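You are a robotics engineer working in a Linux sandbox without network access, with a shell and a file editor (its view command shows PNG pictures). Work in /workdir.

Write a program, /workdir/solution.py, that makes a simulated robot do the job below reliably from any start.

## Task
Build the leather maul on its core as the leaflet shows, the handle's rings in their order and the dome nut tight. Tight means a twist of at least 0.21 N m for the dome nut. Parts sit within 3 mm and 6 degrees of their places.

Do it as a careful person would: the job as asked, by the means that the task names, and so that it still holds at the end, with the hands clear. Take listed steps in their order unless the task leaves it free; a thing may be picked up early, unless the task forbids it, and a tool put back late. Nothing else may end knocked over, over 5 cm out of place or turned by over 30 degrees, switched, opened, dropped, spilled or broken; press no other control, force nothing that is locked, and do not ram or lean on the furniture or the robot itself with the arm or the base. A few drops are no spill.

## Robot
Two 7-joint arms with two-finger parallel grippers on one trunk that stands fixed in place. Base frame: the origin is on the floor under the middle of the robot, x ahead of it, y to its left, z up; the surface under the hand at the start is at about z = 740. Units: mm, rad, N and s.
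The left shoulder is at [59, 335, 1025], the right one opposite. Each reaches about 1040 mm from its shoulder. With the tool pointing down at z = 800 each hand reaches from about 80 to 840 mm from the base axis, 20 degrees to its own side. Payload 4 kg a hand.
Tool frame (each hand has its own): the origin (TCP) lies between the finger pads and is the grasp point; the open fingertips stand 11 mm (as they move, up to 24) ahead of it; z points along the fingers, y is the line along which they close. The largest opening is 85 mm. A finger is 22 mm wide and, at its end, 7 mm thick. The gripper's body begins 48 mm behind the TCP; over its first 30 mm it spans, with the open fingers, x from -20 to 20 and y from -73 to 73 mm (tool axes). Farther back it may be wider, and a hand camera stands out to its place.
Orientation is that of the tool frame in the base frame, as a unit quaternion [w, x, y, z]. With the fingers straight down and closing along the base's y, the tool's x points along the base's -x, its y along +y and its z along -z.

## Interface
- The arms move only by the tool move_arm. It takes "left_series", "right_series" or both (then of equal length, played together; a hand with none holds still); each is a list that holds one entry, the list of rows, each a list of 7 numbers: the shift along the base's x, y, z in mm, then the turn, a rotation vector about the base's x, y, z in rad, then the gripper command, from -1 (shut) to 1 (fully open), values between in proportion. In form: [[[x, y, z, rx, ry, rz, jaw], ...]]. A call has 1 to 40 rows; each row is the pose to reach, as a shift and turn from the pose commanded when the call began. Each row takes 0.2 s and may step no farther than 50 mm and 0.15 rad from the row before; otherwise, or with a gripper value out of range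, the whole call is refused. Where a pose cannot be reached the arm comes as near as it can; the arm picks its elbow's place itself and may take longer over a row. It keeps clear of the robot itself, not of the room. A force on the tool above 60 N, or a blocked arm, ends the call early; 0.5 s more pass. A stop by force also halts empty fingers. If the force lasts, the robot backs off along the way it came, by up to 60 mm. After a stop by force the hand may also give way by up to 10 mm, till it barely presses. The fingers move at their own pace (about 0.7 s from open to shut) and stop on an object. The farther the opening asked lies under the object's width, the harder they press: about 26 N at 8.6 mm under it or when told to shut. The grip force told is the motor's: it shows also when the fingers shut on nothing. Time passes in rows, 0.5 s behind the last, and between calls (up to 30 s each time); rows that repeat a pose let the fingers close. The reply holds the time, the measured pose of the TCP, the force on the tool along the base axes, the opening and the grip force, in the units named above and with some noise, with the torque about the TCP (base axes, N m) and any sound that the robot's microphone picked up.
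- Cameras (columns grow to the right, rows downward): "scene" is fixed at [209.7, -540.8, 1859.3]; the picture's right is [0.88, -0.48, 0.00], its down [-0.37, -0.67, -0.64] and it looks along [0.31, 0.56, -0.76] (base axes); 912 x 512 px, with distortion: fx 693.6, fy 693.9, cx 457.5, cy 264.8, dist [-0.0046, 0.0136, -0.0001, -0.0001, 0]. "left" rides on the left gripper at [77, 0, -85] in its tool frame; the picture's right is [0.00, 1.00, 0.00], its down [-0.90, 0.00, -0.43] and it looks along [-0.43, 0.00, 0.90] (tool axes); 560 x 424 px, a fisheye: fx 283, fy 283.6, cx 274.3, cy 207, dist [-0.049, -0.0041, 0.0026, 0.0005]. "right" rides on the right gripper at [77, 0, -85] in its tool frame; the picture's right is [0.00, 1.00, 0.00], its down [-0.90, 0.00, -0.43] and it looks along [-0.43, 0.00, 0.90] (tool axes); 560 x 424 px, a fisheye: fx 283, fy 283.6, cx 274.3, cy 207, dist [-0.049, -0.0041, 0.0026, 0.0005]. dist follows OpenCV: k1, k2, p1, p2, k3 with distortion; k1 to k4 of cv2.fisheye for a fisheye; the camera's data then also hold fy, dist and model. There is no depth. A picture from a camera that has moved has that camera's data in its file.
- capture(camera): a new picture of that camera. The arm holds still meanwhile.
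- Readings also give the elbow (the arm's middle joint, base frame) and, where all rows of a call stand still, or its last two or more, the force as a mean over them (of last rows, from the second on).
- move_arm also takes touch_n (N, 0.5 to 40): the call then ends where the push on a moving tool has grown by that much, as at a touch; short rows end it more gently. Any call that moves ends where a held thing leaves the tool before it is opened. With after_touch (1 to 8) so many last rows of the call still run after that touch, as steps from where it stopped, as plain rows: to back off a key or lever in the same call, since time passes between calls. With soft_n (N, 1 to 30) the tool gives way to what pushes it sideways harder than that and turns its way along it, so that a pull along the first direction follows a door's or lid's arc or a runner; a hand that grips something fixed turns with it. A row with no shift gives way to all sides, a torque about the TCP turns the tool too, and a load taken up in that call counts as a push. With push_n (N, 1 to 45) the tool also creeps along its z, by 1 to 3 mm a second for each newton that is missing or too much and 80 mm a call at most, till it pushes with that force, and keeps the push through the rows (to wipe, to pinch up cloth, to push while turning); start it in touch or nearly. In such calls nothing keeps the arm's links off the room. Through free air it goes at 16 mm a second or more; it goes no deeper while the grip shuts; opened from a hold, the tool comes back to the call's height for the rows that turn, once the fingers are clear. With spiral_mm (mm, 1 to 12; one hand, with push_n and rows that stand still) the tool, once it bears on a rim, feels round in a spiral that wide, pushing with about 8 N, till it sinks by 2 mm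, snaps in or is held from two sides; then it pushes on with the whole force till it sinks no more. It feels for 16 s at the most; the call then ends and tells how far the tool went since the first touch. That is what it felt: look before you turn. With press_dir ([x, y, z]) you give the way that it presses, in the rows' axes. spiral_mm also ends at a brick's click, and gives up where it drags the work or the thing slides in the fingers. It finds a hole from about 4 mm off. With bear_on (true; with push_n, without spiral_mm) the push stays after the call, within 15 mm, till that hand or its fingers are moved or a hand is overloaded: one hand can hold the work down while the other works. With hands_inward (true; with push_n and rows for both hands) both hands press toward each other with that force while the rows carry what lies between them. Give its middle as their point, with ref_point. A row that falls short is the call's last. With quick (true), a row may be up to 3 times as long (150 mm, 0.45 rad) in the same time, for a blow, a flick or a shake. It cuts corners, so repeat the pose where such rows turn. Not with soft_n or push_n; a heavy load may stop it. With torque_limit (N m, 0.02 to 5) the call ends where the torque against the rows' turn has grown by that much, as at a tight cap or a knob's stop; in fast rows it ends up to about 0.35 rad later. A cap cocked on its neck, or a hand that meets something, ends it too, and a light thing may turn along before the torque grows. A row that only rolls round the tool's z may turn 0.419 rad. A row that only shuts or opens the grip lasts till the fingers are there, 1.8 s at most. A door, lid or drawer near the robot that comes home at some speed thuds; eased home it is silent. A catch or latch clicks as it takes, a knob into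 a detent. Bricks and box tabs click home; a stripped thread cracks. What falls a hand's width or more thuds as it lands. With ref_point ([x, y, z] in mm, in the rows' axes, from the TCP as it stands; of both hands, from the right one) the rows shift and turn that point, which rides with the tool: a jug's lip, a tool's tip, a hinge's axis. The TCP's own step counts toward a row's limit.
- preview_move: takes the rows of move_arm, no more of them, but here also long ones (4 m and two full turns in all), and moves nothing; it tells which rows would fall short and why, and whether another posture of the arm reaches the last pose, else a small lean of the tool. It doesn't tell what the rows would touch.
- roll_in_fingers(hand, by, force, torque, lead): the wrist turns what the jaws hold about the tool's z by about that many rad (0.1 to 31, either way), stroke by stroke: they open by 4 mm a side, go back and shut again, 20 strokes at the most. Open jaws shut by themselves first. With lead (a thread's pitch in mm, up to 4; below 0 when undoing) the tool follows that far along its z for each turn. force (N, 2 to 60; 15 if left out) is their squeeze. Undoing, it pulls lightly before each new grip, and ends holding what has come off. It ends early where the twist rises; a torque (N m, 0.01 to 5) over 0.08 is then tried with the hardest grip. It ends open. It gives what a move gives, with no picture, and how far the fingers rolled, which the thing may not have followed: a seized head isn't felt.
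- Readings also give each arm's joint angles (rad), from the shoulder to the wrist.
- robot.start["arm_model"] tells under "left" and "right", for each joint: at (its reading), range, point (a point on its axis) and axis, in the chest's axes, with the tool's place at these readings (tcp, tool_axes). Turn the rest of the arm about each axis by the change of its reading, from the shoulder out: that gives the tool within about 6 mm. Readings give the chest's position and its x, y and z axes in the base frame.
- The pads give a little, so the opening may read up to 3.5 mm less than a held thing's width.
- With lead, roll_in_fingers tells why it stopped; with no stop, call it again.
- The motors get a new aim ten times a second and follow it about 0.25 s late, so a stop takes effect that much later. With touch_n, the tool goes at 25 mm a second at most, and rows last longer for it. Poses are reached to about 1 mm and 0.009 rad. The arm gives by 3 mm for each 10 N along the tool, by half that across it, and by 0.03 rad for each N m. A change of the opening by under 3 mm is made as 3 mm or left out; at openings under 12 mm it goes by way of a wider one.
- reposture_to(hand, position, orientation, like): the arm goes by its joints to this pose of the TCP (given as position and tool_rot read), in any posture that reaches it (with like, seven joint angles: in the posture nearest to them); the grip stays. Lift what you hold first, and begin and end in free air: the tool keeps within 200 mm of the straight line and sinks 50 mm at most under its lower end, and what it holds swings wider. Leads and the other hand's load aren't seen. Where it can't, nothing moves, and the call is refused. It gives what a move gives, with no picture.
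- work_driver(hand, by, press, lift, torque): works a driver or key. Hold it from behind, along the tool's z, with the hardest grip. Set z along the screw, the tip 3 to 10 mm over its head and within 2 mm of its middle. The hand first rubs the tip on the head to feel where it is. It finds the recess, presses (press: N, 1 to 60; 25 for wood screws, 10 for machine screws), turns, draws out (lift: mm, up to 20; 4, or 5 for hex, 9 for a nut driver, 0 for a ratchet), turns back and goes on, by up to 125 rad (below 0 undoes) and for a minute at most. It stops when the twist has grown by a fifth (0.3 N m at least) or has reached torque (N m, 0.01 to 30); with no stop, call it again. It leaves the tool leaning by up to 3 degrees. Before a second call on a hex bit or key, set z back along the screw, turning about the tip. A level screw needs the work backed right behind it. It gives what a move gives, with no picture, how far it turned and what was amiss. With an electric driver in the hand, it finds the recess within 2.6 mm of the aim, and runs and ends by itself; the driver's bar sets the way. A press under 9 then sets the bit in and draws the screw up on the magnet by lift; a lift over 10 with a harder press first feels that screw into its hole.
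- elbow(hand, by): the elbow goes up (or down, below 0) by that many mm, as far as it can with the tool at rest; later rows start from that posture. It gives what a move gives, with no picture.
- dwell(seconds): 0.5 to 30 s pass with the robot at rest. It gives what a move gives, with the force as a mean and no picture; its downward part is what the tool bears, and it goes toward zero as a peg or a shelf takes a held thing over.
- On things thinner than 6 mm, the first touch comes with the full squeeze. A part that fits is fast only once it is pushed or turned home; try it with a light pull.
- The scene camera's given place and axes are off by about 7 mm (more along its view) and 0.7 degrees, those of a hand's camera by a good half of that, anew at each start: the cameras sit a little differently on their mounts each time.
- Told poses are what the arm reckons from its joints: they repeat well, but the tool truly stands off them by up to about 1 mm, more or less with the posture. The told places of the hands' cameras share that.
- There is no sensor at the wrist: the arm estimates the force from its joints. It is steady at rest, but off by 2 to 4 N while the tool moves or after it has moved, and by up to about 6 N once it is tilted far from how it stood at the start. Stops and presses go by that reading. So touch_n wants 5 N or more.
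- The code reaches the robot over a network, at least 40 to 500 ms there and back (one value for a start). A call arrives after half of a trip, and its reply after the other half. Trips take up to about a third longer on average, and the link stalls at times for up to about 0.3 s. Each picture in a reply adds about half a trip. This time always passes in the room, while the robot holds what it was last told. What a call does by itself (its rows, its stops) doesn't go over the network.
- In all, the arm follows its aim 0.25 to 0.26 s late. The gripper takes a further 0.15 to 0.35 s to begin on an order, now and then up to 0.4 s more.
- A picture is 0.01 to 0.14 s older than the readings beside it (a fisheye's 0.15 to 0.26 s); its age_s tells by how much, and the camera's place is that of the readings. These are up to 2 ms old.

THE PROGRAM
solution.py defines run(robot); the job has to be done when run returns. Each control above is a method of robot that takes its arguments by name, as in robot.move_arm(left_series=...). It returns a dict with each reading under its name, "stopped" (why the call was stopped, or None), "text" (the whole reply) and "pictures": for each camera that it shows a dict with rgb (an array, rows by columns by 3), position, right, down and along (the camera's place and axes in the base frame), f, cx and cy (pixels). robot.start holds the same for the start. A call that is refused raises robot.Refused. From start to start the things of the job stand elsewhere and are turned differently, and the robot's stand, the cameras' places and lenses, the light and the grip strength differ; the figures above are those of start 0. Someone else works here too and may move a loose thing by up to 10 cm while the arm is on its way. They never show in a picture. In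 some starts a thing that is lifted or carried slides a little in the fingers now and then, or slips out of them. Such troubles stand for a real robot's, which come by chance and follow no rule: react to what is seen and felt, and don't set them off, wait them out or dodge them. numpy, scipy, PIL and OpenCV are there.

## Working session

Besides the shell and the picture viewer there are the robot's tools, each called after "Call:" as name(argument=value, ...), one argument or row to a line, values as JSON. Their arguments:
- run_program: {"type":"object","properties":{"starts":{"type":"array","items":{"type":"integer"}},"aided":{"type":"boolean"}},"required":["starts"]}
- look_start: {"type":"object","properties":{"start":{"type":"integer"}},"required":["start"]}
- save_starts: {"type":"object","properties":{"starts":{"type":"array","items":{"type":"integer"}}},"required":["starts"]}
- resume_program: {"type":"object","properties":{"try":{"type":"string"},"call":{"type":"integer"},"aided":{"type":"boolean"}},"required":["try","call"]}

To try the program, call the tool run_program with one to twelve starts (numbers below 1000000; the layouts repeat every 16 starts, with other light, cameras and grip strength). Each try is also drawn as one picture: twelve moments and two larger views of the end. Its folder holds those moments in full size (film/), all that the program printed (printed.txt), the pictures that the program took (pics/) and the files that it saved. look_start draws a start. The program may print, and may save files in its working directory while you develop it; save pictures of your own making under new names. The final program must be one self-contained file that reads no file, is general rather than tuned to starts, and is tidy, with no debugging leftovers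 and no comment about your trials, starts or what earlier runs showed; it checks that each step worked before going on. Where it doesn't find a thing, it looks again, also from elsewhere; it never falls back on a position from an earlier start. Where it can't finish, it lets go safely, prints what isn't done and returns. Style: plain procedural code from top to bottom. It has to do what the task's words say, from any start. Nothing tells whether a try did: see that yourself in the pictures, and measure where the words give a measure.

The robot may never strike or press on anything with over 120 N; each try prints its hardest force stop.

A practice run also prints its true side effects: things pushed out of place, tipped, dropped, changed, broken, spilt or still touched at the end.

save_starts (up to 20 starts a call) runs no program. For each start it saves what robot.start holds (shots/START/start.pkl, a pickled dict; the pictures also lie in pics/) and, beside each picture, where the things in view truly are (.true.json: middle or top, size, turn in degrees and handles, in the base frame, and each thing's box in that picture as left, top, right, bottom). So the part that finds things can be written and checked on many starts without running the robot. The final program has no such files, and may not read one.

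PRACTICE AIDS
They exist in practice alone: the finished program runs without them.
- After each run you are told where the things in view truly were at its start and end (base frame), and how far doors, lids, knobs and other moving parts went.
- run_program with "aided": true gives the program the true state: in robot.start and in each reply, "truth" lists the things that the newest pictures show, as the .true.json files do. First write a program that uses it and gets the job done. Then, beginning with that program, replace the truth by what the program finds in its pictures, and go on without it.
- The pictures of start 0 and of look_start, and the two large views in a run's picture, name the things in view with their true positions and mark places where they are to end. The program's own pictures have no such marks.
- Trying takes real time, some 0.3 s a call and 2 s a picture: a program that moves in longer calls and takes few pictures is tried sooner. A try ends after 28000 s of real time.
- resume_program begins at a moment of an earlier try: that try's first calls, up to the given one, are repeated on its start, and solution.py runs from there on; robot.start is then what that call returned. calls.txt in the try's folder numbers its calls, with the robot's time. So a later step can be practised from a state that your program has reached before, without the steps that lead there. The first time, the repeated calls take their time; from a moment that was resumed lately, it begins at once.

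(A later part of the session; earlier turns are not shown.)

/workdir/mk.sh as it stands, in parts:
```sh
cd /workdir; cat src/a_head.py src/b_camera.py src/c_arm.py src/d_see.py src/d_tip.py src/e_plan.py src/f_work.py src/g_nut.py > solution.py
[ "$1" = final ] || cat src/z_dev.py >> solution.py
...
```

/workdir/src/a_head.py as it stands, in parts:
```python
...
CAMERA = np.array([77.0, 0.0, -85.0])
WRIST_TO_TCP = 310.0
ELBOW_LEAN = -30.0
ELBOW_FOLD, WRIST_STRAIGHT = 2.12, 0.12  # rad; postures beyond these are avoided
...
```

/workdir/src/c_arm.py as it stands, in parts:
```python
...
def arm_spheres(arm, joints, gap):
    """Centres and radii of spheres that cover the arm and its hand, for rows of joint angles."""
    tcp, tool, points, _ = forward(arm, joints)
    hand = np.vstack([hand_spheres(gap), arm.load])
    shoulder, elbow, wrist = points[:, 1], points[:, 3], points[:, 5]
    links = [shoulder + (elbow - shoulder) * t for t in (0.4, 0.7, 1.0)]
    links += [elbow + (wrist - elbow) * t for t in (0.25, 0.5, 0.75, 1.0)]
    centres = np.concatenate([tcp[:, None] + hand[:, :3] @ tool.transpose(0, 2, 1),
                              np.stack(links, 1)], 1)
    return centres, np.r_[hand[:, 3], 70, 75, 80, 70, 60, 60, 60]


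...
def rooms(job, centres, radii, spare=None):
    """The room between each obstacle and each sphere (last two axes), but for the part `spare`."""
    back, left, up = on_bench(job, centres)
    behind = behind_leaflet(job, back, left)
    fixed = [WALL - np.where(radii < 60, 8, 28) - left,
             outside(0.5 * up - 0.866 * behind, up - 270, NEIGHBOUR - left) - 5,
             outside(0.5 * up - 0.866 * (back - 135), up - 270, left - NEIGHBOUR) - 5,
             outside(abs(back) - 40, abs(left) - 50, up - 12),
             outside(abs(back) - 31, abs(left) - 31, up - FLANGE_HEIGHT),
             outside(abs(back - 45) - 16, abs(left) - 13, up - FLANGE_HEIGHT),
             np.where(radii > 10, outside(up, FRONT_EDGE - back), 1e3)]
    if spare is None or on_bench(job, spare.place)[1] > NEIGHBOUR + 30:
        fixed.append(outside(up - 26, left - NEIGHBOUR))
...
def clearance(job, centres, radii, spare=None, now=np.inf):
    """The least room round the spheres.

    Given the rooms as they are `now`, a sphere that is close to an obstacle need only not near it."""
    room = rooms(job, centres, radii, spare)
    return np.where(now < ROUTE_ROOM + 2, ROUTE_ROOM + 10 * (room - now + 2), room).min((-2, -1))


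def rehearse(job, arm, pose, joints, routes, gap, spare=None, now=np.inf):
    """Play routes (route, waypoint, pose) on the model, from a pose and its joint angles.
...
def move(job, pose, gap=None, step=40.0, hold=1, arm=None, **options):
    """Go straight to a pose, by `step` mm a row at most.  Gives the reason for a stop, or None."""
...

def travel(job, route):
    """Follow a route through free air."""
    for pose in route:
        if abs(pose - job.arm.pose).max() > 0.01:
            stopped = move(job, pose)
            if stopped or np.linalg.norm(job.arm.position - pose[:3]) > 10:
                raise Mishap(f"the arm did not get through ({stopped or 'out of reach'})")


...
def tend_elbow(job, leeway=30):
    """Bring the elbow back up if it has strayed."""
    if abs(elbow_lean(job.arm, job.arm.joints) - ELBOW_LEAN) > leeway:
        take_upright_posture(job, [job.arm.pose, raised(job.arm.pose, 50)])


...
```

```bash
cd /workdir; python - <<'E'
p='src/c_arm.py';s=open(p).read()
def rep(a,b):
    global s
    assert s.count(a)==1,a
    s=s.replace(a,b)
rep('''def travel(job, route):
    """Follow a route through free air."""
    for pose in route:
        if abs(pose - job.arm.pose).max() > 0.01:
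            stopped = move(job, pose)
''','''def elbow_room(job, pose):
    """The room that would be left round the arm's links after a straight move to a pose."""
    arm = job.arm
    joints = rehearse(job, arm, arm.pose, arm.joints, pose[None, None], arm.gap)[2]
    centres, radii = arm_spheres(arm, joints, arm.gap)
    return clearance(job, centres[:, radii >= LINK_RADIUS], radii[radii >= LINK_RADIUS])[0]


def travel(job, route):
    """Follow a route through free air."""
    for pose in route:
        if abs(pose - job.arm.pose).max() > 0.01:
            if elbow_room(job, pose) < 0:
                tend_elbow(job, 10)
            stopped = move(job, pose)
''')
rep('np.r_[hand[:, 3], 70, 75, 80, 70, 60, 60, 60]','np.r_[hand[:, 3], LINK_RADIUS + np.array([10, 15, 20, 10, 0, 0, 0])]')
rep('np.where(radii < 60, 8, 28)','np.where(radii < LINK_RADIUS, 8, 28)')
open(p,'w').write(s)
p='src/a_head.py';s=open(p).read()
rep('WRIST_TO_TCP = 310.0\n','WRIST_TO_TCP, LINK_RADIUS = 310.0, 60.0\n')
open(p,'w').write(s)
E
sh mk.sh; python chk.py
```

```text
undefined set()
unused {'_'}
```

Call:
run_program(
  starts=[40,44,48,49,50,51,52,53],
  aided=true,
)

```text
start 40: the program ran to its end; ended at 748 s after 266 calls; force stops 0; side effects: none; picture: runs/030_start40/film.png
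truly, at the start (base frame, mm): nylon maul head middle [526.0, 51.0, 772.0], turned 54.0 degrees; brass guard middle [507.0, 239.0, 744.0], turned -157.0 degrees; black leather ring middle [569.0, -72.0, 746.0], turned 102.0 degrees; red leather ring middle [541.0, 147.0, 746.0], turned 122.0 degrees; beige leather ring middle [611.0, 59.0, 746.0], turned -31.0 degrees; brown leather ring middle [637.0, 261.0, 746.0], turned -167.0 degrees; brown leather ring middle [715.0, 358.0, 746.0], turned 138.0 degrees; beige leather ring middle [499.0, 375.0, 746.0], turned 110.0 degrees; red leather ring middle [508.0, 301.0, 746.0], turned -115.0 degrees; black leather ring middle [734.0, 197.0, 746.0], turned 55.0 degrees; steel pommel middle [449.0, -8.0, 746.0], turned -93.0 degrees; dome nut middle [686.0, 3.0, 751.0], turned -60.0 degrees; brass k type middle [488.0, -120.0, 751.0], turned -90.0 degrees; brass i type middle [488.0, -175.0, 751.0], turned -90.0 degrees; brass r type middle [568.0, -120.0, 751.0], turned -90.0 degrees; brass w type middle [648.0, -120.0, 751.0], turned -90.0 degrees
truly, at the end (base frame, mm): nylon maul head middle [638.0, 170.0, 806.0], turned 49.0 degrees; brass guard middle [637.0, 170.0, 842.0], turned 129.0 degrees; black leather ring middle [638.0, 171.0, 935.0], turned -165.0 degrees; red leather ring middle [638.0, 170.0, 864.0], turned 87.0 degrees; beige leather ring middle [638.0, 170.0, 876.0], turned -21.0 degrees; brown leather ring middle [638.0, 170.0, 888.0], turned 168.0 degrees; brown leather ring middle [638.0, 170.0, 900.0], turned 69.0 degrees; beige leather ring middle [638.0, 170.0, 912.0], turned 9.0 degrees; red leather ring middle [638.0, 170.0, 923.0], turned 164.0 degrees; black leather ring middle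 [638.0, 170.0, 852.0], turned 132.0 degrees; steel pommel middle [638.0, 170.0, 947.0], turned -119.0 degrees; dome nut middle [638.0, 170.0, 965.0], turned 142.0 degrees; brass k type middle [488.0, -120.0, 751.0], turned -90.0 degrees; brass r type middle [568.0, -120.0, 751.0], turned -90.0 degrees
The maul is built and its nut is tight.

start 44: the program ran to its end; ended at 797 s after 257 calls; force stops 0; side effects: none; picture: runs/030_start44/film.png
truly, at the start (base frame, mm): nylon maul head middle [547.0, 382.0, 772.0], turned 145.0 degrees; brass guard middle [603.0, -49.0, 744.0], turned 45.0 degrees; black leather ring middle [515.0, 221.0, 746.0], turned -39.0 degrees; red leather ring middle [639.0, 33.0, 746.0], turned -108.0 degrees; beige leather ring middle [695.0, 272.0, 746.0], turned -85.0 degrees; brown leather ring middle [485.0, -59.0, 746.0], turned 40.0 degrees; brown leather ring middle [485.0, 119.0, 746.0], turned 138.0 degrees; beige leather ring middle [635.0, 415.0, 746.0], turned 39.0 degrees; red leather ring middle [756.0, 122.0, 746.0], turned 144.0 degrees; black leather ring middle [764.0, -38.0, 746.0], turned -145.0 degrees; steel pommel middle [767.0, 241.0, 746.0], turned 122.0 degrees; dome nut middle [535.0, 18.0, 751.0], turned -151.0 degrees; brass k type middle [488.0, -120.0, 751.0], turned -90.0 degrees; brass i type middle [488.0, -175.0, 751.0], turned -90.0 degrees; brass r type middle [568.0, -120.0, 751.0], turned -90.0 degrees; end stop middle [488.0, -268.0, 747.0], turned -90.0 degrees
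truly, at the end (base frame, mm): nylon maul head middle [638.0, 169.0, 806.0], turned 75.0 degrees; brass guard middle [638.0, 170.0, 842.0], turned 80.0 degrees; black leather ring middle [638.0, 170.0, 852.0], turned -100.0 degrees; red leather ring middle [638.0, 169.0, 864.0], turned -99.0 degrees; beige leather ring middle [638.0, 170.0, 876.0], turned -101.0 degrees; brown leather ring middle [638.0, 170.0, 900.0], turned 109.0 degrees; brown leather ring middle [638.0, 170.0, 888.0], turned 89.0 degrees; beige leather ring middle [638.0, 169.0, 912.0], turned 5.0 degrees; red leather ring middle [638.0, 170.0, 923.0], turned 137.0 degrees; black leather ring middle [638.0, 170.0, 935.0], turned -124.0 degrees; steel pommel middle [638.0, 169.0, 947.0], turned 120.0 degrees; dome nut middle [638.0, 170.0, 965.0], turned 107.0 degrees; brass k type middle [488.0, -120.0, 751.0], turned -90.0 degrees; brass r type middle [568.0, -120.0, 751.0], turned -90.0 degrees
The maul is built and its nut is tight.

start 48: the program ran to its end; ended at 725 s after 268 calls; force stops 0; side effects: none; picture: runs/030_start48/film.png
truly, at the start (base frame, mm): nylon maul head middle [826.0, 240.0, 772.0], turned -132.0 degrees; brass guard middle [546.0, 33.0, 744.0], turned 29.0 degrees; black leather ring middle [675.0, -24.0, 746.0], turned -68.0 degrees; red leather ring middle [508.0, 134.0, 746.0], turned 125.0 degrees; beige leather ring middle [420.0, 353.0, 746.0], turned -65.0 degrees; brown leather ring middle [521.0, 207.0, 746.0], turned -165.0 degrees; brown leather ring middle [792.0, 157.0, 746.0], turned 58.0 degrees; beige leather ring middle [536.0, 370.0, 746.0], turned 82.0 degrees; red leather ring middle [428.0, 40.0, 746.0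], turned 102.0 degrees; black leather ring middle [732.0, 200.0, 746.0], turned 27.0 degrees; steel pommel middle [711.0, 117.0, 746.0], turned -19.0 degrees; dome nut middle [623.0, 44.0, 751.0], turned 148.0 degrees; brass k type middle [488.0, -120.0, 751.0], turned -90.0 degrees
truly, at the end (base frame, mm): nylon maul head middle [638.0, 170.0, 806.0], turned -141.0 degrees; brass guard middle [638.0, 170.0, 842.0], turned 34.0 degrees; black leather ring middle [637.0, 170.0, 935.0], turned -38.0 degrees; red leather ring middle [638.0, 170.0, 864.0], turned 80.0 degrees; beige leather ring middle [638.0, 170.0, 911.0], turned 167.0 degrees; brown leather ring middle [638.0, 170.0, 888.0], turned 136.0 degrees; brown leather ring middle [638.0, 170.0, 900.0], turned 46.0 degrees; beige leather ring middle [638.0, 170.0, 876.0], turned 1.0 degrees; red leather ring middle [638.0, 169.0, 923.0], turned 63.0 degrees; black leather ring middle [638.0, 170.0, 852.0], turned 122.0 degrees; steel pommel middle [638.0, 170.0, 947.0], turned -16.0 degrees; dome nut middle [638.0, 170.0, 965.0], turned 39.0 degrees; brass k type middle [488.0, -120.0, 751.0], turned -90.0 degrees; brass r type middle [568.0, -120.0, 751.0], turned -90.0 degrees
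The maul is built and its nut is tight.

start 49: the program ran to its end; ended at 774 s after 275 calls; force stops 0; side effects: none; picture: runs/030_start49/film.png
truly, at the start (base frame, mm): nylon maul head middle [442.0, 355.0, 772.0], turned -150.0 degrees; brass guard middle [479.0, 22.0, 744.0], turned -149.0 degrees; black leather ring middle [607.0, 48.0, 746.0], turned -8.0 degrees; red leather ring middle [490.0, 244.0, 746.0], turned 132.0 degrees; beige leather ring middle [663.0, 286.0, 746.0], turned 143.0 degrees; brown leather ring middle [429.0, -66.0, 746.0], turned -43.0 degrees; brown leather ring middle [519.0, 297.0, 746.0], turned -91.0 degrees; beige leather ring middle [480.0, 85.0, 746.0], turned 12.0 degrees; red leather ring middle [412.0, 237.0, 746.0], turned 141.0 degrees; black leather ring middle [692.0, 10.0, 746.0], turned -158.0 degrees; steel pommel middle [717.0, 158.0, 746.0], turned 64.0 degrees; dome nut middle [557.0, 21.0, 751.0], turned 100.0 degrees; brass k type middle [438.0, -120.0, 751.0], turned -90.0 degrees; brass i type middle [438.0, -175.0, 751.0], turned -90.0 degrees; brass r type middle [518.0, -120.0, 751.0], turned -90.0 degrees; brass w type middle [598.0, -120.0, 751.0], turned -90.0 degrees
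truly, at the end (base frame, mm): nylon maul head middle [588.0, 170.0, 806.0], turned 109.0 degrees; brass guard middle [588.0, 169.0, 842.0], turned -170.0 degrees; steel pommel middle [588.0, 170.0, 947.0], turned 53.0 degrees; dome nut middle [588.0, 170.0, 965.0], turned -35.0 degrees; collar middle [403.0, -628.0, 748.0], turned 110.0 degrees; brass k type middle [438.0, -120.0, 751.0], turned -90.0 degrees
The maul is built and its nut is tight.

start 50: the program ran to its end; ended at 821 s after 269 calls; force stops 0; side effects: none; picture: runs/030_start50/film.png
truly, at the start (base frame, mm): nylon maul head middle [682.0, 266.0, 772.0], turned -89.0 degrees; brass guard middle [431.0, 115.0, 744.0], turned 24.0 degrees; black leather ring middle [725.0, 94.0, 746.0], turned -56.0 degrees; red leather ring middle [464.0, 429.0, 746.0], turned -82.0 degrees; beige leather ring middle [626.0, 33.0, 746.0], turned -52.0 degrees; brown leather ring middle [431.0, 34.0, 746.0], turned -157.0 degrees; brown leather ring middle [489.0, 339.0, 746.0], turned -96.0 degrees; beige leather ring middle [457.0, 191.0, 746.0], turned 24.0 degrees; red leather ring middle [398.0, 179.0, 746.0], turned 158.0 degrees; black leather ring middle [540.0, 125.0, 746.0], turned -137.0 degrees; steel pommel middle [663.0, 121.0, 746.0], turned -154.0 degrees; dome nut middle [656.0, 190.0, 751.0], turned -37.0 degrees; brass k type middle [438.0, -70.0, 751.0], turned -90.0 degrees; brass i type middle [438.0, -125.0, 751.0], turned -90.0 degrees; brass r type middle [518.0, -70.0, 751.0], turned -90.0 degrees; brass w type middle [598.0, -70.0, 751.0], turned -90.0 degrees
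truly, at the end (base frame, mm): nylon maul head middle [588.0, 220.0, 806.0], turned -46.0 degrees; brass guard middle [588.0, 219.0, 842.0], turned -16.0 degrees; steel pommel middle [588.0, 219.0, 947.0], turned -127.0 degrees; dome nut middle [588.0, 220.0, 965.0], turned -106.0 degrees; brass k type middle [438.0, -70.0, 751.0], turned -90.0 degrees; collar middle [403.0, -578.0, 748.0], turned 110.0 degrees; brass r type middle [518.0, -70.0, 751.0], turned -90.0 degrees
The maul is built and its nut is tight.

start 51: the program ran to its end; ended at 897 s after 289 calls; force stops 0; side effects: none; picture: runs/030_start51/film.png
truly, at the start (base frame, mm): nylon maul head middle [515.0, 231.0, 772.0], turned 27.0 degrees; brass guard middle [674.0, 262.0, 744.0], turned -113.0 degrees; black leather ring middle [649.0, 140.0, 746.0], turned 130.0 degrees; red leather ring middle [493.0, 304.0, 746.0], turned -107.0 degrees; beige leather ring middle [750.0, 216.0, 746.0], turned -121.0 degrees; brown leather ring middle [600.0, 212.0, 746.0], turned 32.0 degrees; brown leather ring middle [750.0, 352.0, 746.0], turned 165.0 degrees; beige leather ring middle [482.0, 509.0, 746.0], turned 151.0 degrees; red leather ring middle [400.0, 562.0, 746.0], turned 158.0 degrees; black leather ring middle [432.0, 248.0, 746.0], turned 74.0 degrees; steel pommel middle [448.0, 420.0, 746.0], turned 66.0 degrees; dome nut middle [407.0, 108.0, 751.0], turned -129.0 degrees; brass k type middle [438.0, 30.0, 751.0], turned -90.0 degrees; brass i type middle [438.0, -25.0, 751.0], turned -90.0 degrees; brass r type middle [518.0, 30.0, 751.0], turned -90.0 degrees; end stop middle [438.0, -118.0, 747.0], turned -90.0 degrees
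truly, at the end (base frame, mm): nylon maul head middle [589.0, 320.0, 806.0], turned -5.0 degrees; brass guard middle [588.0, 320.0, 842.0], turned -137.0 degrees; red leather ring middle [588.0, 319.0, 864.0], turned -156.0 degrees; beige leather ring middle [588.0, 320.0, 911.0], turned -36.0 degrees; brown leather ring middle [588.0, 320.0, 888.0], turned 14.0 degrees; brown leather ring middle [588.0, 320.0, 900.0], turned 144.0 degrees; beige leather ring middle [588.0, 320.0, 876.0], turned 85.0 degrees; red leather ring middle [588.0, 320.0, 923.0], turned 54.0 degrees; black leather ring middle [588.0, 320.0, 852.0], turned 5.0 degrees; steel pommel middle [588.0, 320.0, 947.0], turned -138.0 degrees; dome nut middle [588.0, 320.0, 965.0], turned -158.0 degrees; brass k type middle [438.0, 30.0, 751.0], turned -90.0 degrees; brass r type middle [518.0, 30.0, 751.0], turned -90.0 degrees
The maul is built and its nut is tight.

start 52: the program ran to its end; ended at 763 s after 259 calls; force stops 0; side effects: none; picture: runs/030_start52/film.png
truly, at the start (base frame, mm): nylon maul head middle [478.0, 129.0, 772.0], turned -109.0 degrees; brass guard middle [698.0, 149.0, 744.0], turned 12.0 degrees; black leather ring middle [589.0, -47.0, 746.0], turned -12.0 degrees; red leather ring middle [692.0, 305.0, 746.0], turned -128.0 degrees; beige leather ring middle [696.0, -55.0, 746.0], turned -131.0 degrees; brown leather ring middle [588.0, 324.0, 746.0], turned -111.0 degrees; brown leather ring middle [429.0, -56.0, 746.0], turned -132.0 degrees; beige leather ring middle [371.0, 197.0, 746.0], turned -126.0 degrees; red leather ring middle [564.0, 37.0, 746.0], turned -4.0 degrees; black leather ring middle [450.0, 285.0, 746.0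], turned 63.0 degrees; steel pommel middle [710.0, 71.0, 746.0], turned -110.0 degrees; dome nut middle [442.0, 15.0, 751.0], turned 59.0 degrees; brass k type middle [438.0, -120.0, 751.0], turned -90.0 degrees; brass i type middle [438.0, -175.0, 751.0], turned -90.0 degrees; brass r type middle [518.0, -120.0, 751.0], turned -90.0 degrees
truly, at the end (base frame, mm): nylon maul head middle [588.0, 169.0, 806.0], turned -142.0 degrees; brass guard middle [588.0, 170.0, 842.0], turned 81.0 degrees; black leather ring middle [588.0, 170.0, 935.0], turned 27.0 degrees; red leather ring middle [588.0, 170.0, 924.0], turned -111.0 degrees; beige leather ring middle [588.0, 169.0, 912.0], turned -66.0 degrees; brown leather ring middle [588.0, 170.0, 888.0], turned -144.0 degrees; brown leather ring middle [588.0, 170.0, 900.0], turned -19.0 degrees; beige leather ring middle [588.0, 170.0, 876.0], turned 123.0 degrees; red leather ring middle [588.0, 170.0, 864.0], turned 28.0 degrees; black leather ring middle [588.0, 170.0, 852.0], turned -23.0 degrees; steel pommel middle [588.0, 170.0, 947.0], turned -84.0 degrees; dome nut middle [588.0, 170.0, 965.0], turned -19.0 degrees; collar middle [403.0, -628.0, 748.0], turned 110.0 degrees; brass k type middle [438.0, -120.0, 751.0], turned -90.0 degrees; brass r type middle [518.0, -120.0, 751.0], turned -90.0 degrees
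The maul is built and its nut is tight.

start 53: the program ran to its end; ended at 822 s after 295 calls; force stops 0; side effects: none; picture: runs/030_start53/film.png
truly, at the start (base frame, mm): nylon maul head middle [587.0, 363.0, 772.0], turned -27.0 degrees; brass guard middle [681.0, 408.0, 744.0], turned 156.0 degrees; black leather ring middle [598.0, 88.0, 746.0], turned -112.0 degrees; red leather ring middle [743.0, 210.0, 746.0], turned -1.0 degrees; beige leather ring middle [437.0, 134.0, 746.0], turned -151.0 degrees; brown leather ring middle [469.0, 203.0, 746.0], turned -102.0 degrees; brown leather ring middle [535.0, 107.0, 746.0], turned 45.0 degrees; beige leather ring middle [516.0, -31.0, 746.0], turned 153.0 degrees; red leather ring middle [797.0, 191.0, 746.0], turned -155.0 degrees; black leather ring middle [715.0, 149.0, 746.0], turned -164.0 degrees; steel pommel middle [700.0, 294.0, 746.0], turned -158.0 degrees; dome nut middle [761.0, 25.0, 751.0], turned -92.0 degrees; brass k type middle [488.0, -120.0, 751.0], turned -90.0 degrees; brass i type middle [488.0, -175.0, 751.0], turned -90.0 degrees; brass r type middle [568.0, -120.0, 751.0], turned -90.0 degrees; end stop middle [488.0, -268.0, 747.0], turned -90.0 degrees
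truly, at the end (base frame, mm): nylon maul head middle [638.0, 170.0, 806.0], turned -71.0 degrees; brass guard middle [638.0, 170.0, 842.0], turned 136.0 degrees; black leather ring middle [638.0, 170.0, 852.0], turned -161.0 degrees; red leather ring middle [638.0, 170.0, 864.0], turned 62.0 degrees; beige leather ring middle [638.0, 170.0, 876.0], turned 139.0 degrees; brown leather ring middle [638.0, 170.0, 900.0], turned 179.0 degrees; brown leather ring middle [638.0, 169.0, 888.0], turned 15.0 degrees; beige leather ring middle [638.0, 170.0, 912.0], turned 174.0 degrees; red leather ring middle [638.0, 170.0, 923.0], turned -169.0 degrees; black leather ring middle [638.0, 170.0, 935.0], turned -125.0 degrees; steel pommel middle [638.0, 170.0, 947.0], turned -170.0 degrees; dome nut middle [638.0, 170.0, 965.0], turned 122.0 degrees; brass k type middle [488.0, -120.0, 751.0], turned -90.0 degrees; brass r type middle [568.0, -120.0, 751.0], turned -90.0 degrees
The maul is built and its nut is tight.
```

```bash
cd /workdir; cat > sm.sh <<'E'
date; for r in runs/$1_*; do echo == $r $(cat $r/printed.txt); grep -h "MISHAP\|END\|REFUSED\|inspect\|SOUND\|limit" $r/dbg.txt | cut -c1-130; echo twists $(grep -h "roll_in_fingers.*'by': 1," $r/dbg.txt | grep -o "'torque': [0-9.]*" | cut -d' ' -f2) spirals $(grep -c "after spiral" $r/dbg.txt); done
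E
sh sm.sh 030
```

```text
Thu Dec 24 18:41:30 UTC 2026
== runs/030_start40 The maul is built and its nut is tight.
[128 272s] MISHAP the fingers missed the brown part
[266 748s] END built 12 mishaps 1 wall (-21, 121) real s 1217
twists 0.32 spirals 6
== runs/030_start44 The maul is built and its nut is tight.
[257 798s] END built 12 mishaps 0 wall (28, 1) real s 1535
twists 0.32 0.32 0.32 0.28 0.28 0.25 0.25 0.23 spirals 3
== runs/030_start48 The maul is built and its nut is tight.
[268 725s] END built 12 mishaps 0 wall (-19, 1) real s 1088
twists 0.32 spirals 1
== runs/030_start49 The maul is built and its nut is tight.
[130 277s] MISHAP the fingers missed the brown part
[275 774s] END built 12 mishaps 1 wall (0, 1) real s 1225
twists 0.32 spirals 5
== runs/030_start50 The maul is built and its nut is tight.
[269 821s] END built 12 mishaps 0 wall (51, 1) real s 1324
twists 0.32 0.32 spirals 8
== runs/030_start51 The maul is built and its nut is tight.
[113 264s] MISHAP the beige part has slipped
[201 458s] MISHAP the red part has slipped
[289 897s] END built 12 mishaps 2 wall (43, 248) real s 1333
twists 0.32 0.32 0.32 0.28 spirals 4
== runs/030_start52 The maul is built and its nut is tight.
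[259 763s] END built 12 mishaps 0 wall (55, 8) real s 1194
twists 0.32 0.32 spirals 8
== runs/030_start53 The maul is built and its nut is tight.
[257 544s] MISHAP the nut part has slipped
[295 822s] END built 12 mishaps 1 wall (26, 84) real s 1314
twists 0.32 spirals 4
```

```bash
cd /workdir; ls; wc -l src/*; cat mk.sh; grep -n "NOTE" src/*.py | head -80
```

```text
__pycache__
benchs.py
cal0.py
chk.py
cm.py
dev.py
dg.sh
drops.py
exp
exp.sh
g1.py
g2.py
gr.py
jobs.pkl
k1.py
ld.py
lib.py
m0.pkl
m2.py
mk.sh
mont.py
n1.py
n2.py
n3.py
n4.py
n5.py
n6.py
o0.txt
o1.txt
o11.txt
o15.txt
o2.txt
o7.txt
off.py
p1.py
p2.py
p3.py
p4.py
p5.py
p6.py
pics
q1.py
q2.py
q3.py
q4.py
q5.py
q6.py
r1.py
r2.py
r3.py
rp.py
runs
shots
side.py
sm.sh
solution.py
spots.pkl
src
src_v1
src_v2
src_v3
start0
t0.py
t1.py
t2.py
t3.py
t4.py
t5.py
tr.py
v
vv.py
   70 src/a_head.py
   96 src/b_camera.py
  393 src/c_arm.py
  207 src/d_see.py
  131 src/d_tip.py
  110 src/e_plan.py
  390 src/f_work.py
  158 src/g_nut.py
   46 src/survey_dev.py
   56 src/z_dev.py
 1657 total
cd /workdir; cat src/a_head.py src/b_camera.py src/c_arm.py src/d_see.py src/d_tip.py src/e_plan.py src/f_work.py src/g_nut.py > solution.py
[ "$1" = final ] || cat src/z_dev.py >> solution.py
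python -m py_compile solution.py
src/d_tip.py:90:    NOTE('bore', np.array(votes))
src/f_work.py:53:    NOTE('inspect', kind, middle, axis, len(close), fallen_merit(job, close, kind, middle, axis))
src/f_work.py:134:        NOTE('tip', side, centre - tip, fit)
src/f_work.py:326:    NOTE('in hand', kind, *[(np.array([direction(job.way), direction(job.way + 90)]) @ (c - guess), round(float(f), 2)) for c, f in found])
src/f_work.py:339:    NOTE('aim error', held_foot(job) - job.tip)
src/f_work.py:346:    NOTE('lowered to', held_foot(job) - job.tip, 'wanted', height - job.tip[2], 'gap', job.arm.opening)
src/f_work.py:356:    NOTE('after spiral', held_foot(job) - job.tip, 'gap', job.arm.opening)
src/f_work.py:367:            NOTE('on stack', side, centre - top, fit, misfit)
src/g_nut.py:33:    NOTE('dome top', top, 'over place', top - height - seat(job))
src/g_nut.py:126:            NOTE('MISHAP', reason)
src/z_dev.py:8:def NOTE(*a): builtins.print('[%d %.0fs]'%(_J.get('n',0),_J.get('t',0)),*[round(x,2) if isinstance(x,float) else x for x in a],file=_F)
src/z_dev.py:23:                except s.Refused as e: NOTE('REFUSED',name,e);_J['n']-=1;raise
src/z_dev.py:35:                NOTE('   ',name,{a:b for a,b in k.items() if 'series' not in a},'|',' '.join(l for l in r['text'].split('\n') if not l.startswith(('left_','right_','time','chest','left joints','right joints')))[:200],'F',r[h+'_contact_force'],'gap',r[h+'_finger_gap'],'z',r[h+'_position'])
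src/z_dev.py:37:                if 'sound' in l.lower() or 'heard' in l.lower(): NOTE('SOUND',l)
src/z_dev.py:43:        _J['job']=job;NOTE('>',name,*[x if isinstance(x,str) else (x.kind,x.place) if hasattr(x,'place') else x[0] if isinstance(x,tuple) else '' for x in a])
src/z_dev.py:45:        if name in('survey','get_ready'): NOTE('parts',[(p.kind,*np.round(p.place[:2]).astype(int).tolist()) for p in job.parts if p.fallen or name=='get_ready'],'missing',[k for k in SIZE if missing(job,k)])
src/z_dev.py:54:        job=_J['job'];NOTE('END built',len(job.built),'mishaps',job.mishaps,'wall',_J['wall'],'real s',round(time.time()-_J['t0']))
```

```bash
cd /workdir; cat src/a_head.py src/b_camera.py
```

```text
"""Build the stacked leather maul on its core.

One hand does the work.  It leans so that its camera looks straight down and the core passes
between the gripper's body and the camera; so every part is led down the core to its place.
Units: mm, degrees for headings and leans, N.  A pose is (x, y, z, heading, lean): the heading
is the side of the hand's camera, and the fingers lean toward it.
"""
from types import SimpleNamespace as Record

import cv2
import numpy as np
from scipy.optimize import least_squares, minimize
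from scipy.spatial.transform import Rotation

# The parts (radius, height) and the leaflet's order.
SIZE = {"head": (27.0, 64.0), "guard": (21.0, 8.0), "black": (13.0, 12.0), "red": (14.5, 12.0),
        "beige": (16.0, 12.0), "brown": (17.5, 12.0), "pommel": (18.0, 12.0), "nut": (14.5, 22.0)}
ORDER = ["head", "guard", "black", "red", "beige", "brown", "brown", "beige", "red", "black",
         "pommel", "nut"]
RIM_HEIGHT = {kind: height for kind, (_, height) in SIZE.items()} | {"nut": 15.0}
HOLE_RADIUS = 5.2
NUT_PROFILE = [(14.5, -11.0), (14.5, 4.0), (12.5, 7.5), (7.0, 10.1)]  # radius, height over its middle

# How the parts look beside the mat, as logarithms: green, red over green, green over blue.
TINTS = [("head", (0.8, 0.15, 0.18)), ("guard", (0.45, 0.35, 0.95)), ("guard", (1.0, 0.1, 0.5)),
         ("black", (-0.7, 0.17, 0.13)), ("red", (-0.5, 1.0, 0.16)), ("beige", (0.45, 0.32, 0.49)),
         ("brown", (-0.3, 0.55, 0.46)), ("pommel", (0.65, 0.13, 0.1)), ("nut", (0.15, 0.41, 1.04))]

# The core; heights are over the bench top.
FLANGE_RADIUS, FLANGE_HEIGHT = 24.0, 34.0
TIP_RADIUS, TIP_HEIGHT = 4.2, 226.5
THREAD_LENGTH, THREAD_PITCH = 12.0, 1.5
TWISTS = [0.32] * 3 + [0.28] * 2 + [0.25] * 2 + [0.23] * 3 + [0.22] * 4  # N m, in turn while the pads slip

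# The workplace, from the core: "back" runs away from the bench's front edge, "left" to the wall.
BENCH_TOP = 740.0
MAT_SIZE, MAT_MIDDLE = (360.0, 444.0), -40.0
FRONT_EDGE, WALL = -250.0, 320.0
NEIGHBOUR = -272.0  # beyond this lie the things and the leaflet of another job
STATIONS = np.array([(-120, 110, 400), (-120, -110, 400), (60, -110, 390), (60, 110, 390)], float)
OUTPOSTS = np.array([(-30, 190, 380), (140, 0, 380), (-30, -200, 380), (-170, 0, 400)], float)

# The arm and the hand.
CAMERA = np.array([77.0, 0.0, -85.0])
WRIST_TO_TCP, LINK_RADIUS = 310.0, 60.0
ELBOW_LEAN = -30.0
ELBOW_FOLD, WRIST_STRAIGHT = 2.12, 0.12  # rad; postures beyond these are avoided
LEAN = 24
RIGHTING_LEANS = [-20, -10, -30, 0, 40, 50, 30, 10]
# For each lean of a grasp, the best first: how far the part's middle lies ahead of the pads' lowest
# corners.  The last two grasps keep the pads back from something that the part lies against.
GRASPS = {0: 11.0, 12: 7.0, -10: -8.0, LEAN: 3.5, 36: 3.3, 48: 3.0, -20: -5.0, -15: -17.0, 30: 13.5}
FINGER_PLAY = 16.0  # by how much the fingers open wider than a part
GRIP_HEIGHT = {"head": 43.0, "nut": 3.0}  # of the fingertips over the part's underside
HOVER = 70.0
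ROUTE_ROOM = 10.0  # the least room that a way through free air leaves round the arm
BRACKET_CLEAR = 117.0  # how far the TCP may go under the core's tip

ATTEMPTS = 8
UP = np.array([0.0, 0.0, 1.0])
SPOKES = np.array([(np.cos(a), np.sin(a), 0.0) for a in np.radians(np.arange(0, 360, 5))])
NO_LOAD = np.zeros((0, 4))


class Mishap(Exception):
    """A step went wrong, and may be tried again."""


class Trouble(Exception):
    """The job cannot go on."""


# ---------------------------------------------------------------- cameras

def make_view(picture, mount=np.zeros(6), hidden=None):
    """A picture with its camera's pose, corrected by the mount's shift and turn.

    `hidden` marks the pixels that the hand itself takes up."""
    axes = np.array([picture["right"], picture["down"], picture["along"]], float).T
    return Record(picture=picture, hidden=hidden, edges=None,
                  position=picture["position"] + axes @ mount[:3],
                  axes=axes @ Rotation.from_rotvec(mount[3:]).as_matrix())


def project(view, points):
    """Pixels of points given in the base frame."""
    lens, k = view.picture, view.picture["dist"]
    x, y, z = np.moveaxis((points - view.position) @ view.axes, -1, 0)
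    across = np.hypot(x, y) + 1e-9
    if lens["model"] == "fisheye":
        angle = np.arctan2(across, z)
        out = angle * np.polyval([k[3], k[2], k[1], k[0], 1.0], angle ** 2)
    else:
        slope = across / np.maximum(z, 1e-3)
        out = slope * np.polyval([k[4], k[1], k[0], 1.0], slope ** 2)
    return np.stack([lens["f"] * out * x / across + lens["cx"],
                     lens["fy"] * out * y / across + lens["cy"]], -1)


def colours_at(view, points):
    """Colours at a grid of points, and which of the points the picture covers."""
    pixels = np.clip(project(view, points), -1e4, 1e4).astype(np.float32)
    u, v = pixels[..., 0], pixels[..., 1]
    image = view.picture["rgb"]
    rows, columns = image.shape[:2]
    seen = (u > 2) & (u < columns - 3) & (v > 2) & (v < rows - 3)
    if view.picture["model"] == "fisheye":
        seen &= np.hypot(u - view.picture["cx"], v - view.picture["cy"]) < 0.95 * view.picture["f"]
    if view.hidden is not None:
        seen &= cv2.remap(view.hidden, u, v, cv2.INTER_NEAREST) == 0
    return np.maximum(cv2.remap(np.float32(image), u, v, cv2.INTER_CUBIC), 0), seen


def flat_grid(middle, heading, half_sizes, step, height):
    """Level grid of points; its first index runs along the heading, its second to the left."""
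    ahead, left = (np.arange(-half, half + step / 2, step) for half in half_sizes)
    c, s = np.cos(np.radians(heading)), np.sin(np.radians(heading))
    ahead, left = np.meshgrid(ahead, left, indexing="ij")
    return np.stack([middle[0] + c * ahead - s * left, middle[1] + s * ahead + c * left,
                     np.full(ahead.shape, float(height))], -1)


def direction(heading):
    return np.array([np.cos(np.radians(heading)), np.sin(np.radians(heading)), 0.0])


# ---------------------------------------------------------------- the workplace

def blueness(rgb):
    rgb = np.maximum(rgb, 0)
    return np.log((rgb[..., 2] + 5) / (rgb[..., 0] + 5))


def wood_blueness(view):
    """The blueness that the bench's wood has under this camera's colour cast."""
    rgb = cv2.blur(np.float32(view.picture["rgb"]), (5, 5))[::4, ::4].reshape(-1, 3)
    low, middle = np.percentile(blueness(rgb[(rgb.mean(1) > 50) & (rgb.max(1) < 250)]), [5, 50])
    return max(low, middle - 0.45)


def find_mat(views, middle, reach, headings, step):
    """The blue mat's middle and heading, and the share of it that the views show."""
    ground = flat_grid(middle, 0, (reach + 320, reach + 320), step, BENCH_TOP)
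    votes = np.zeros(ground.shape[:2], np.float32)
    for view in views:
        rgb, seen = colours_at(view, ground)
        blue = blueness(cv2.blur(rgb, (3, 3))) - wood_blueness(view)
        votes += seen * ((blue > 0.6) * 1.0 - (blue < 0.3))
    votes = np.clip(votes, -1, 1)
    inner = tuple(int(size / step / 2) * 2 + 1 for size in MAT_SIZE[::-1])
    outer = tuple(size + 2 * int(28 / step) for size in inner)
    best = None
    for heading in headings:
        grid = flat_grid(middle, heading, (reach + 320, reach + 320), step, BENCH_TOP)
        index = ((grid - ground[0, 0]) / step).astype(np.float32)
        turned = cv2.remap(votes, index[..., 1], index[..., 0], cv2.INTER_LINEAR)
        inside = cv2.boxFilter(turned, -1, inner, normalize=False, borderType=cv2.BORDER_CONSTANT)
        around = cv2.boxFilter(turned, -1, outer, normalize=False, borderType=cv2.BORDER_CONSTANT)
        score = 2 * inside - around
        at = np.unravel_index(score.argmax(), score.shape)
        if best is None or score[at] > best[0]:
            best = (score[at], grid[at], heading, inside[at] / np.prod(inner))
    _, place, heading, share = best
    if direction(heading) @ place < 0:
        heading += 180
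    return place, (heading + 180) % 360 - 180, share
```

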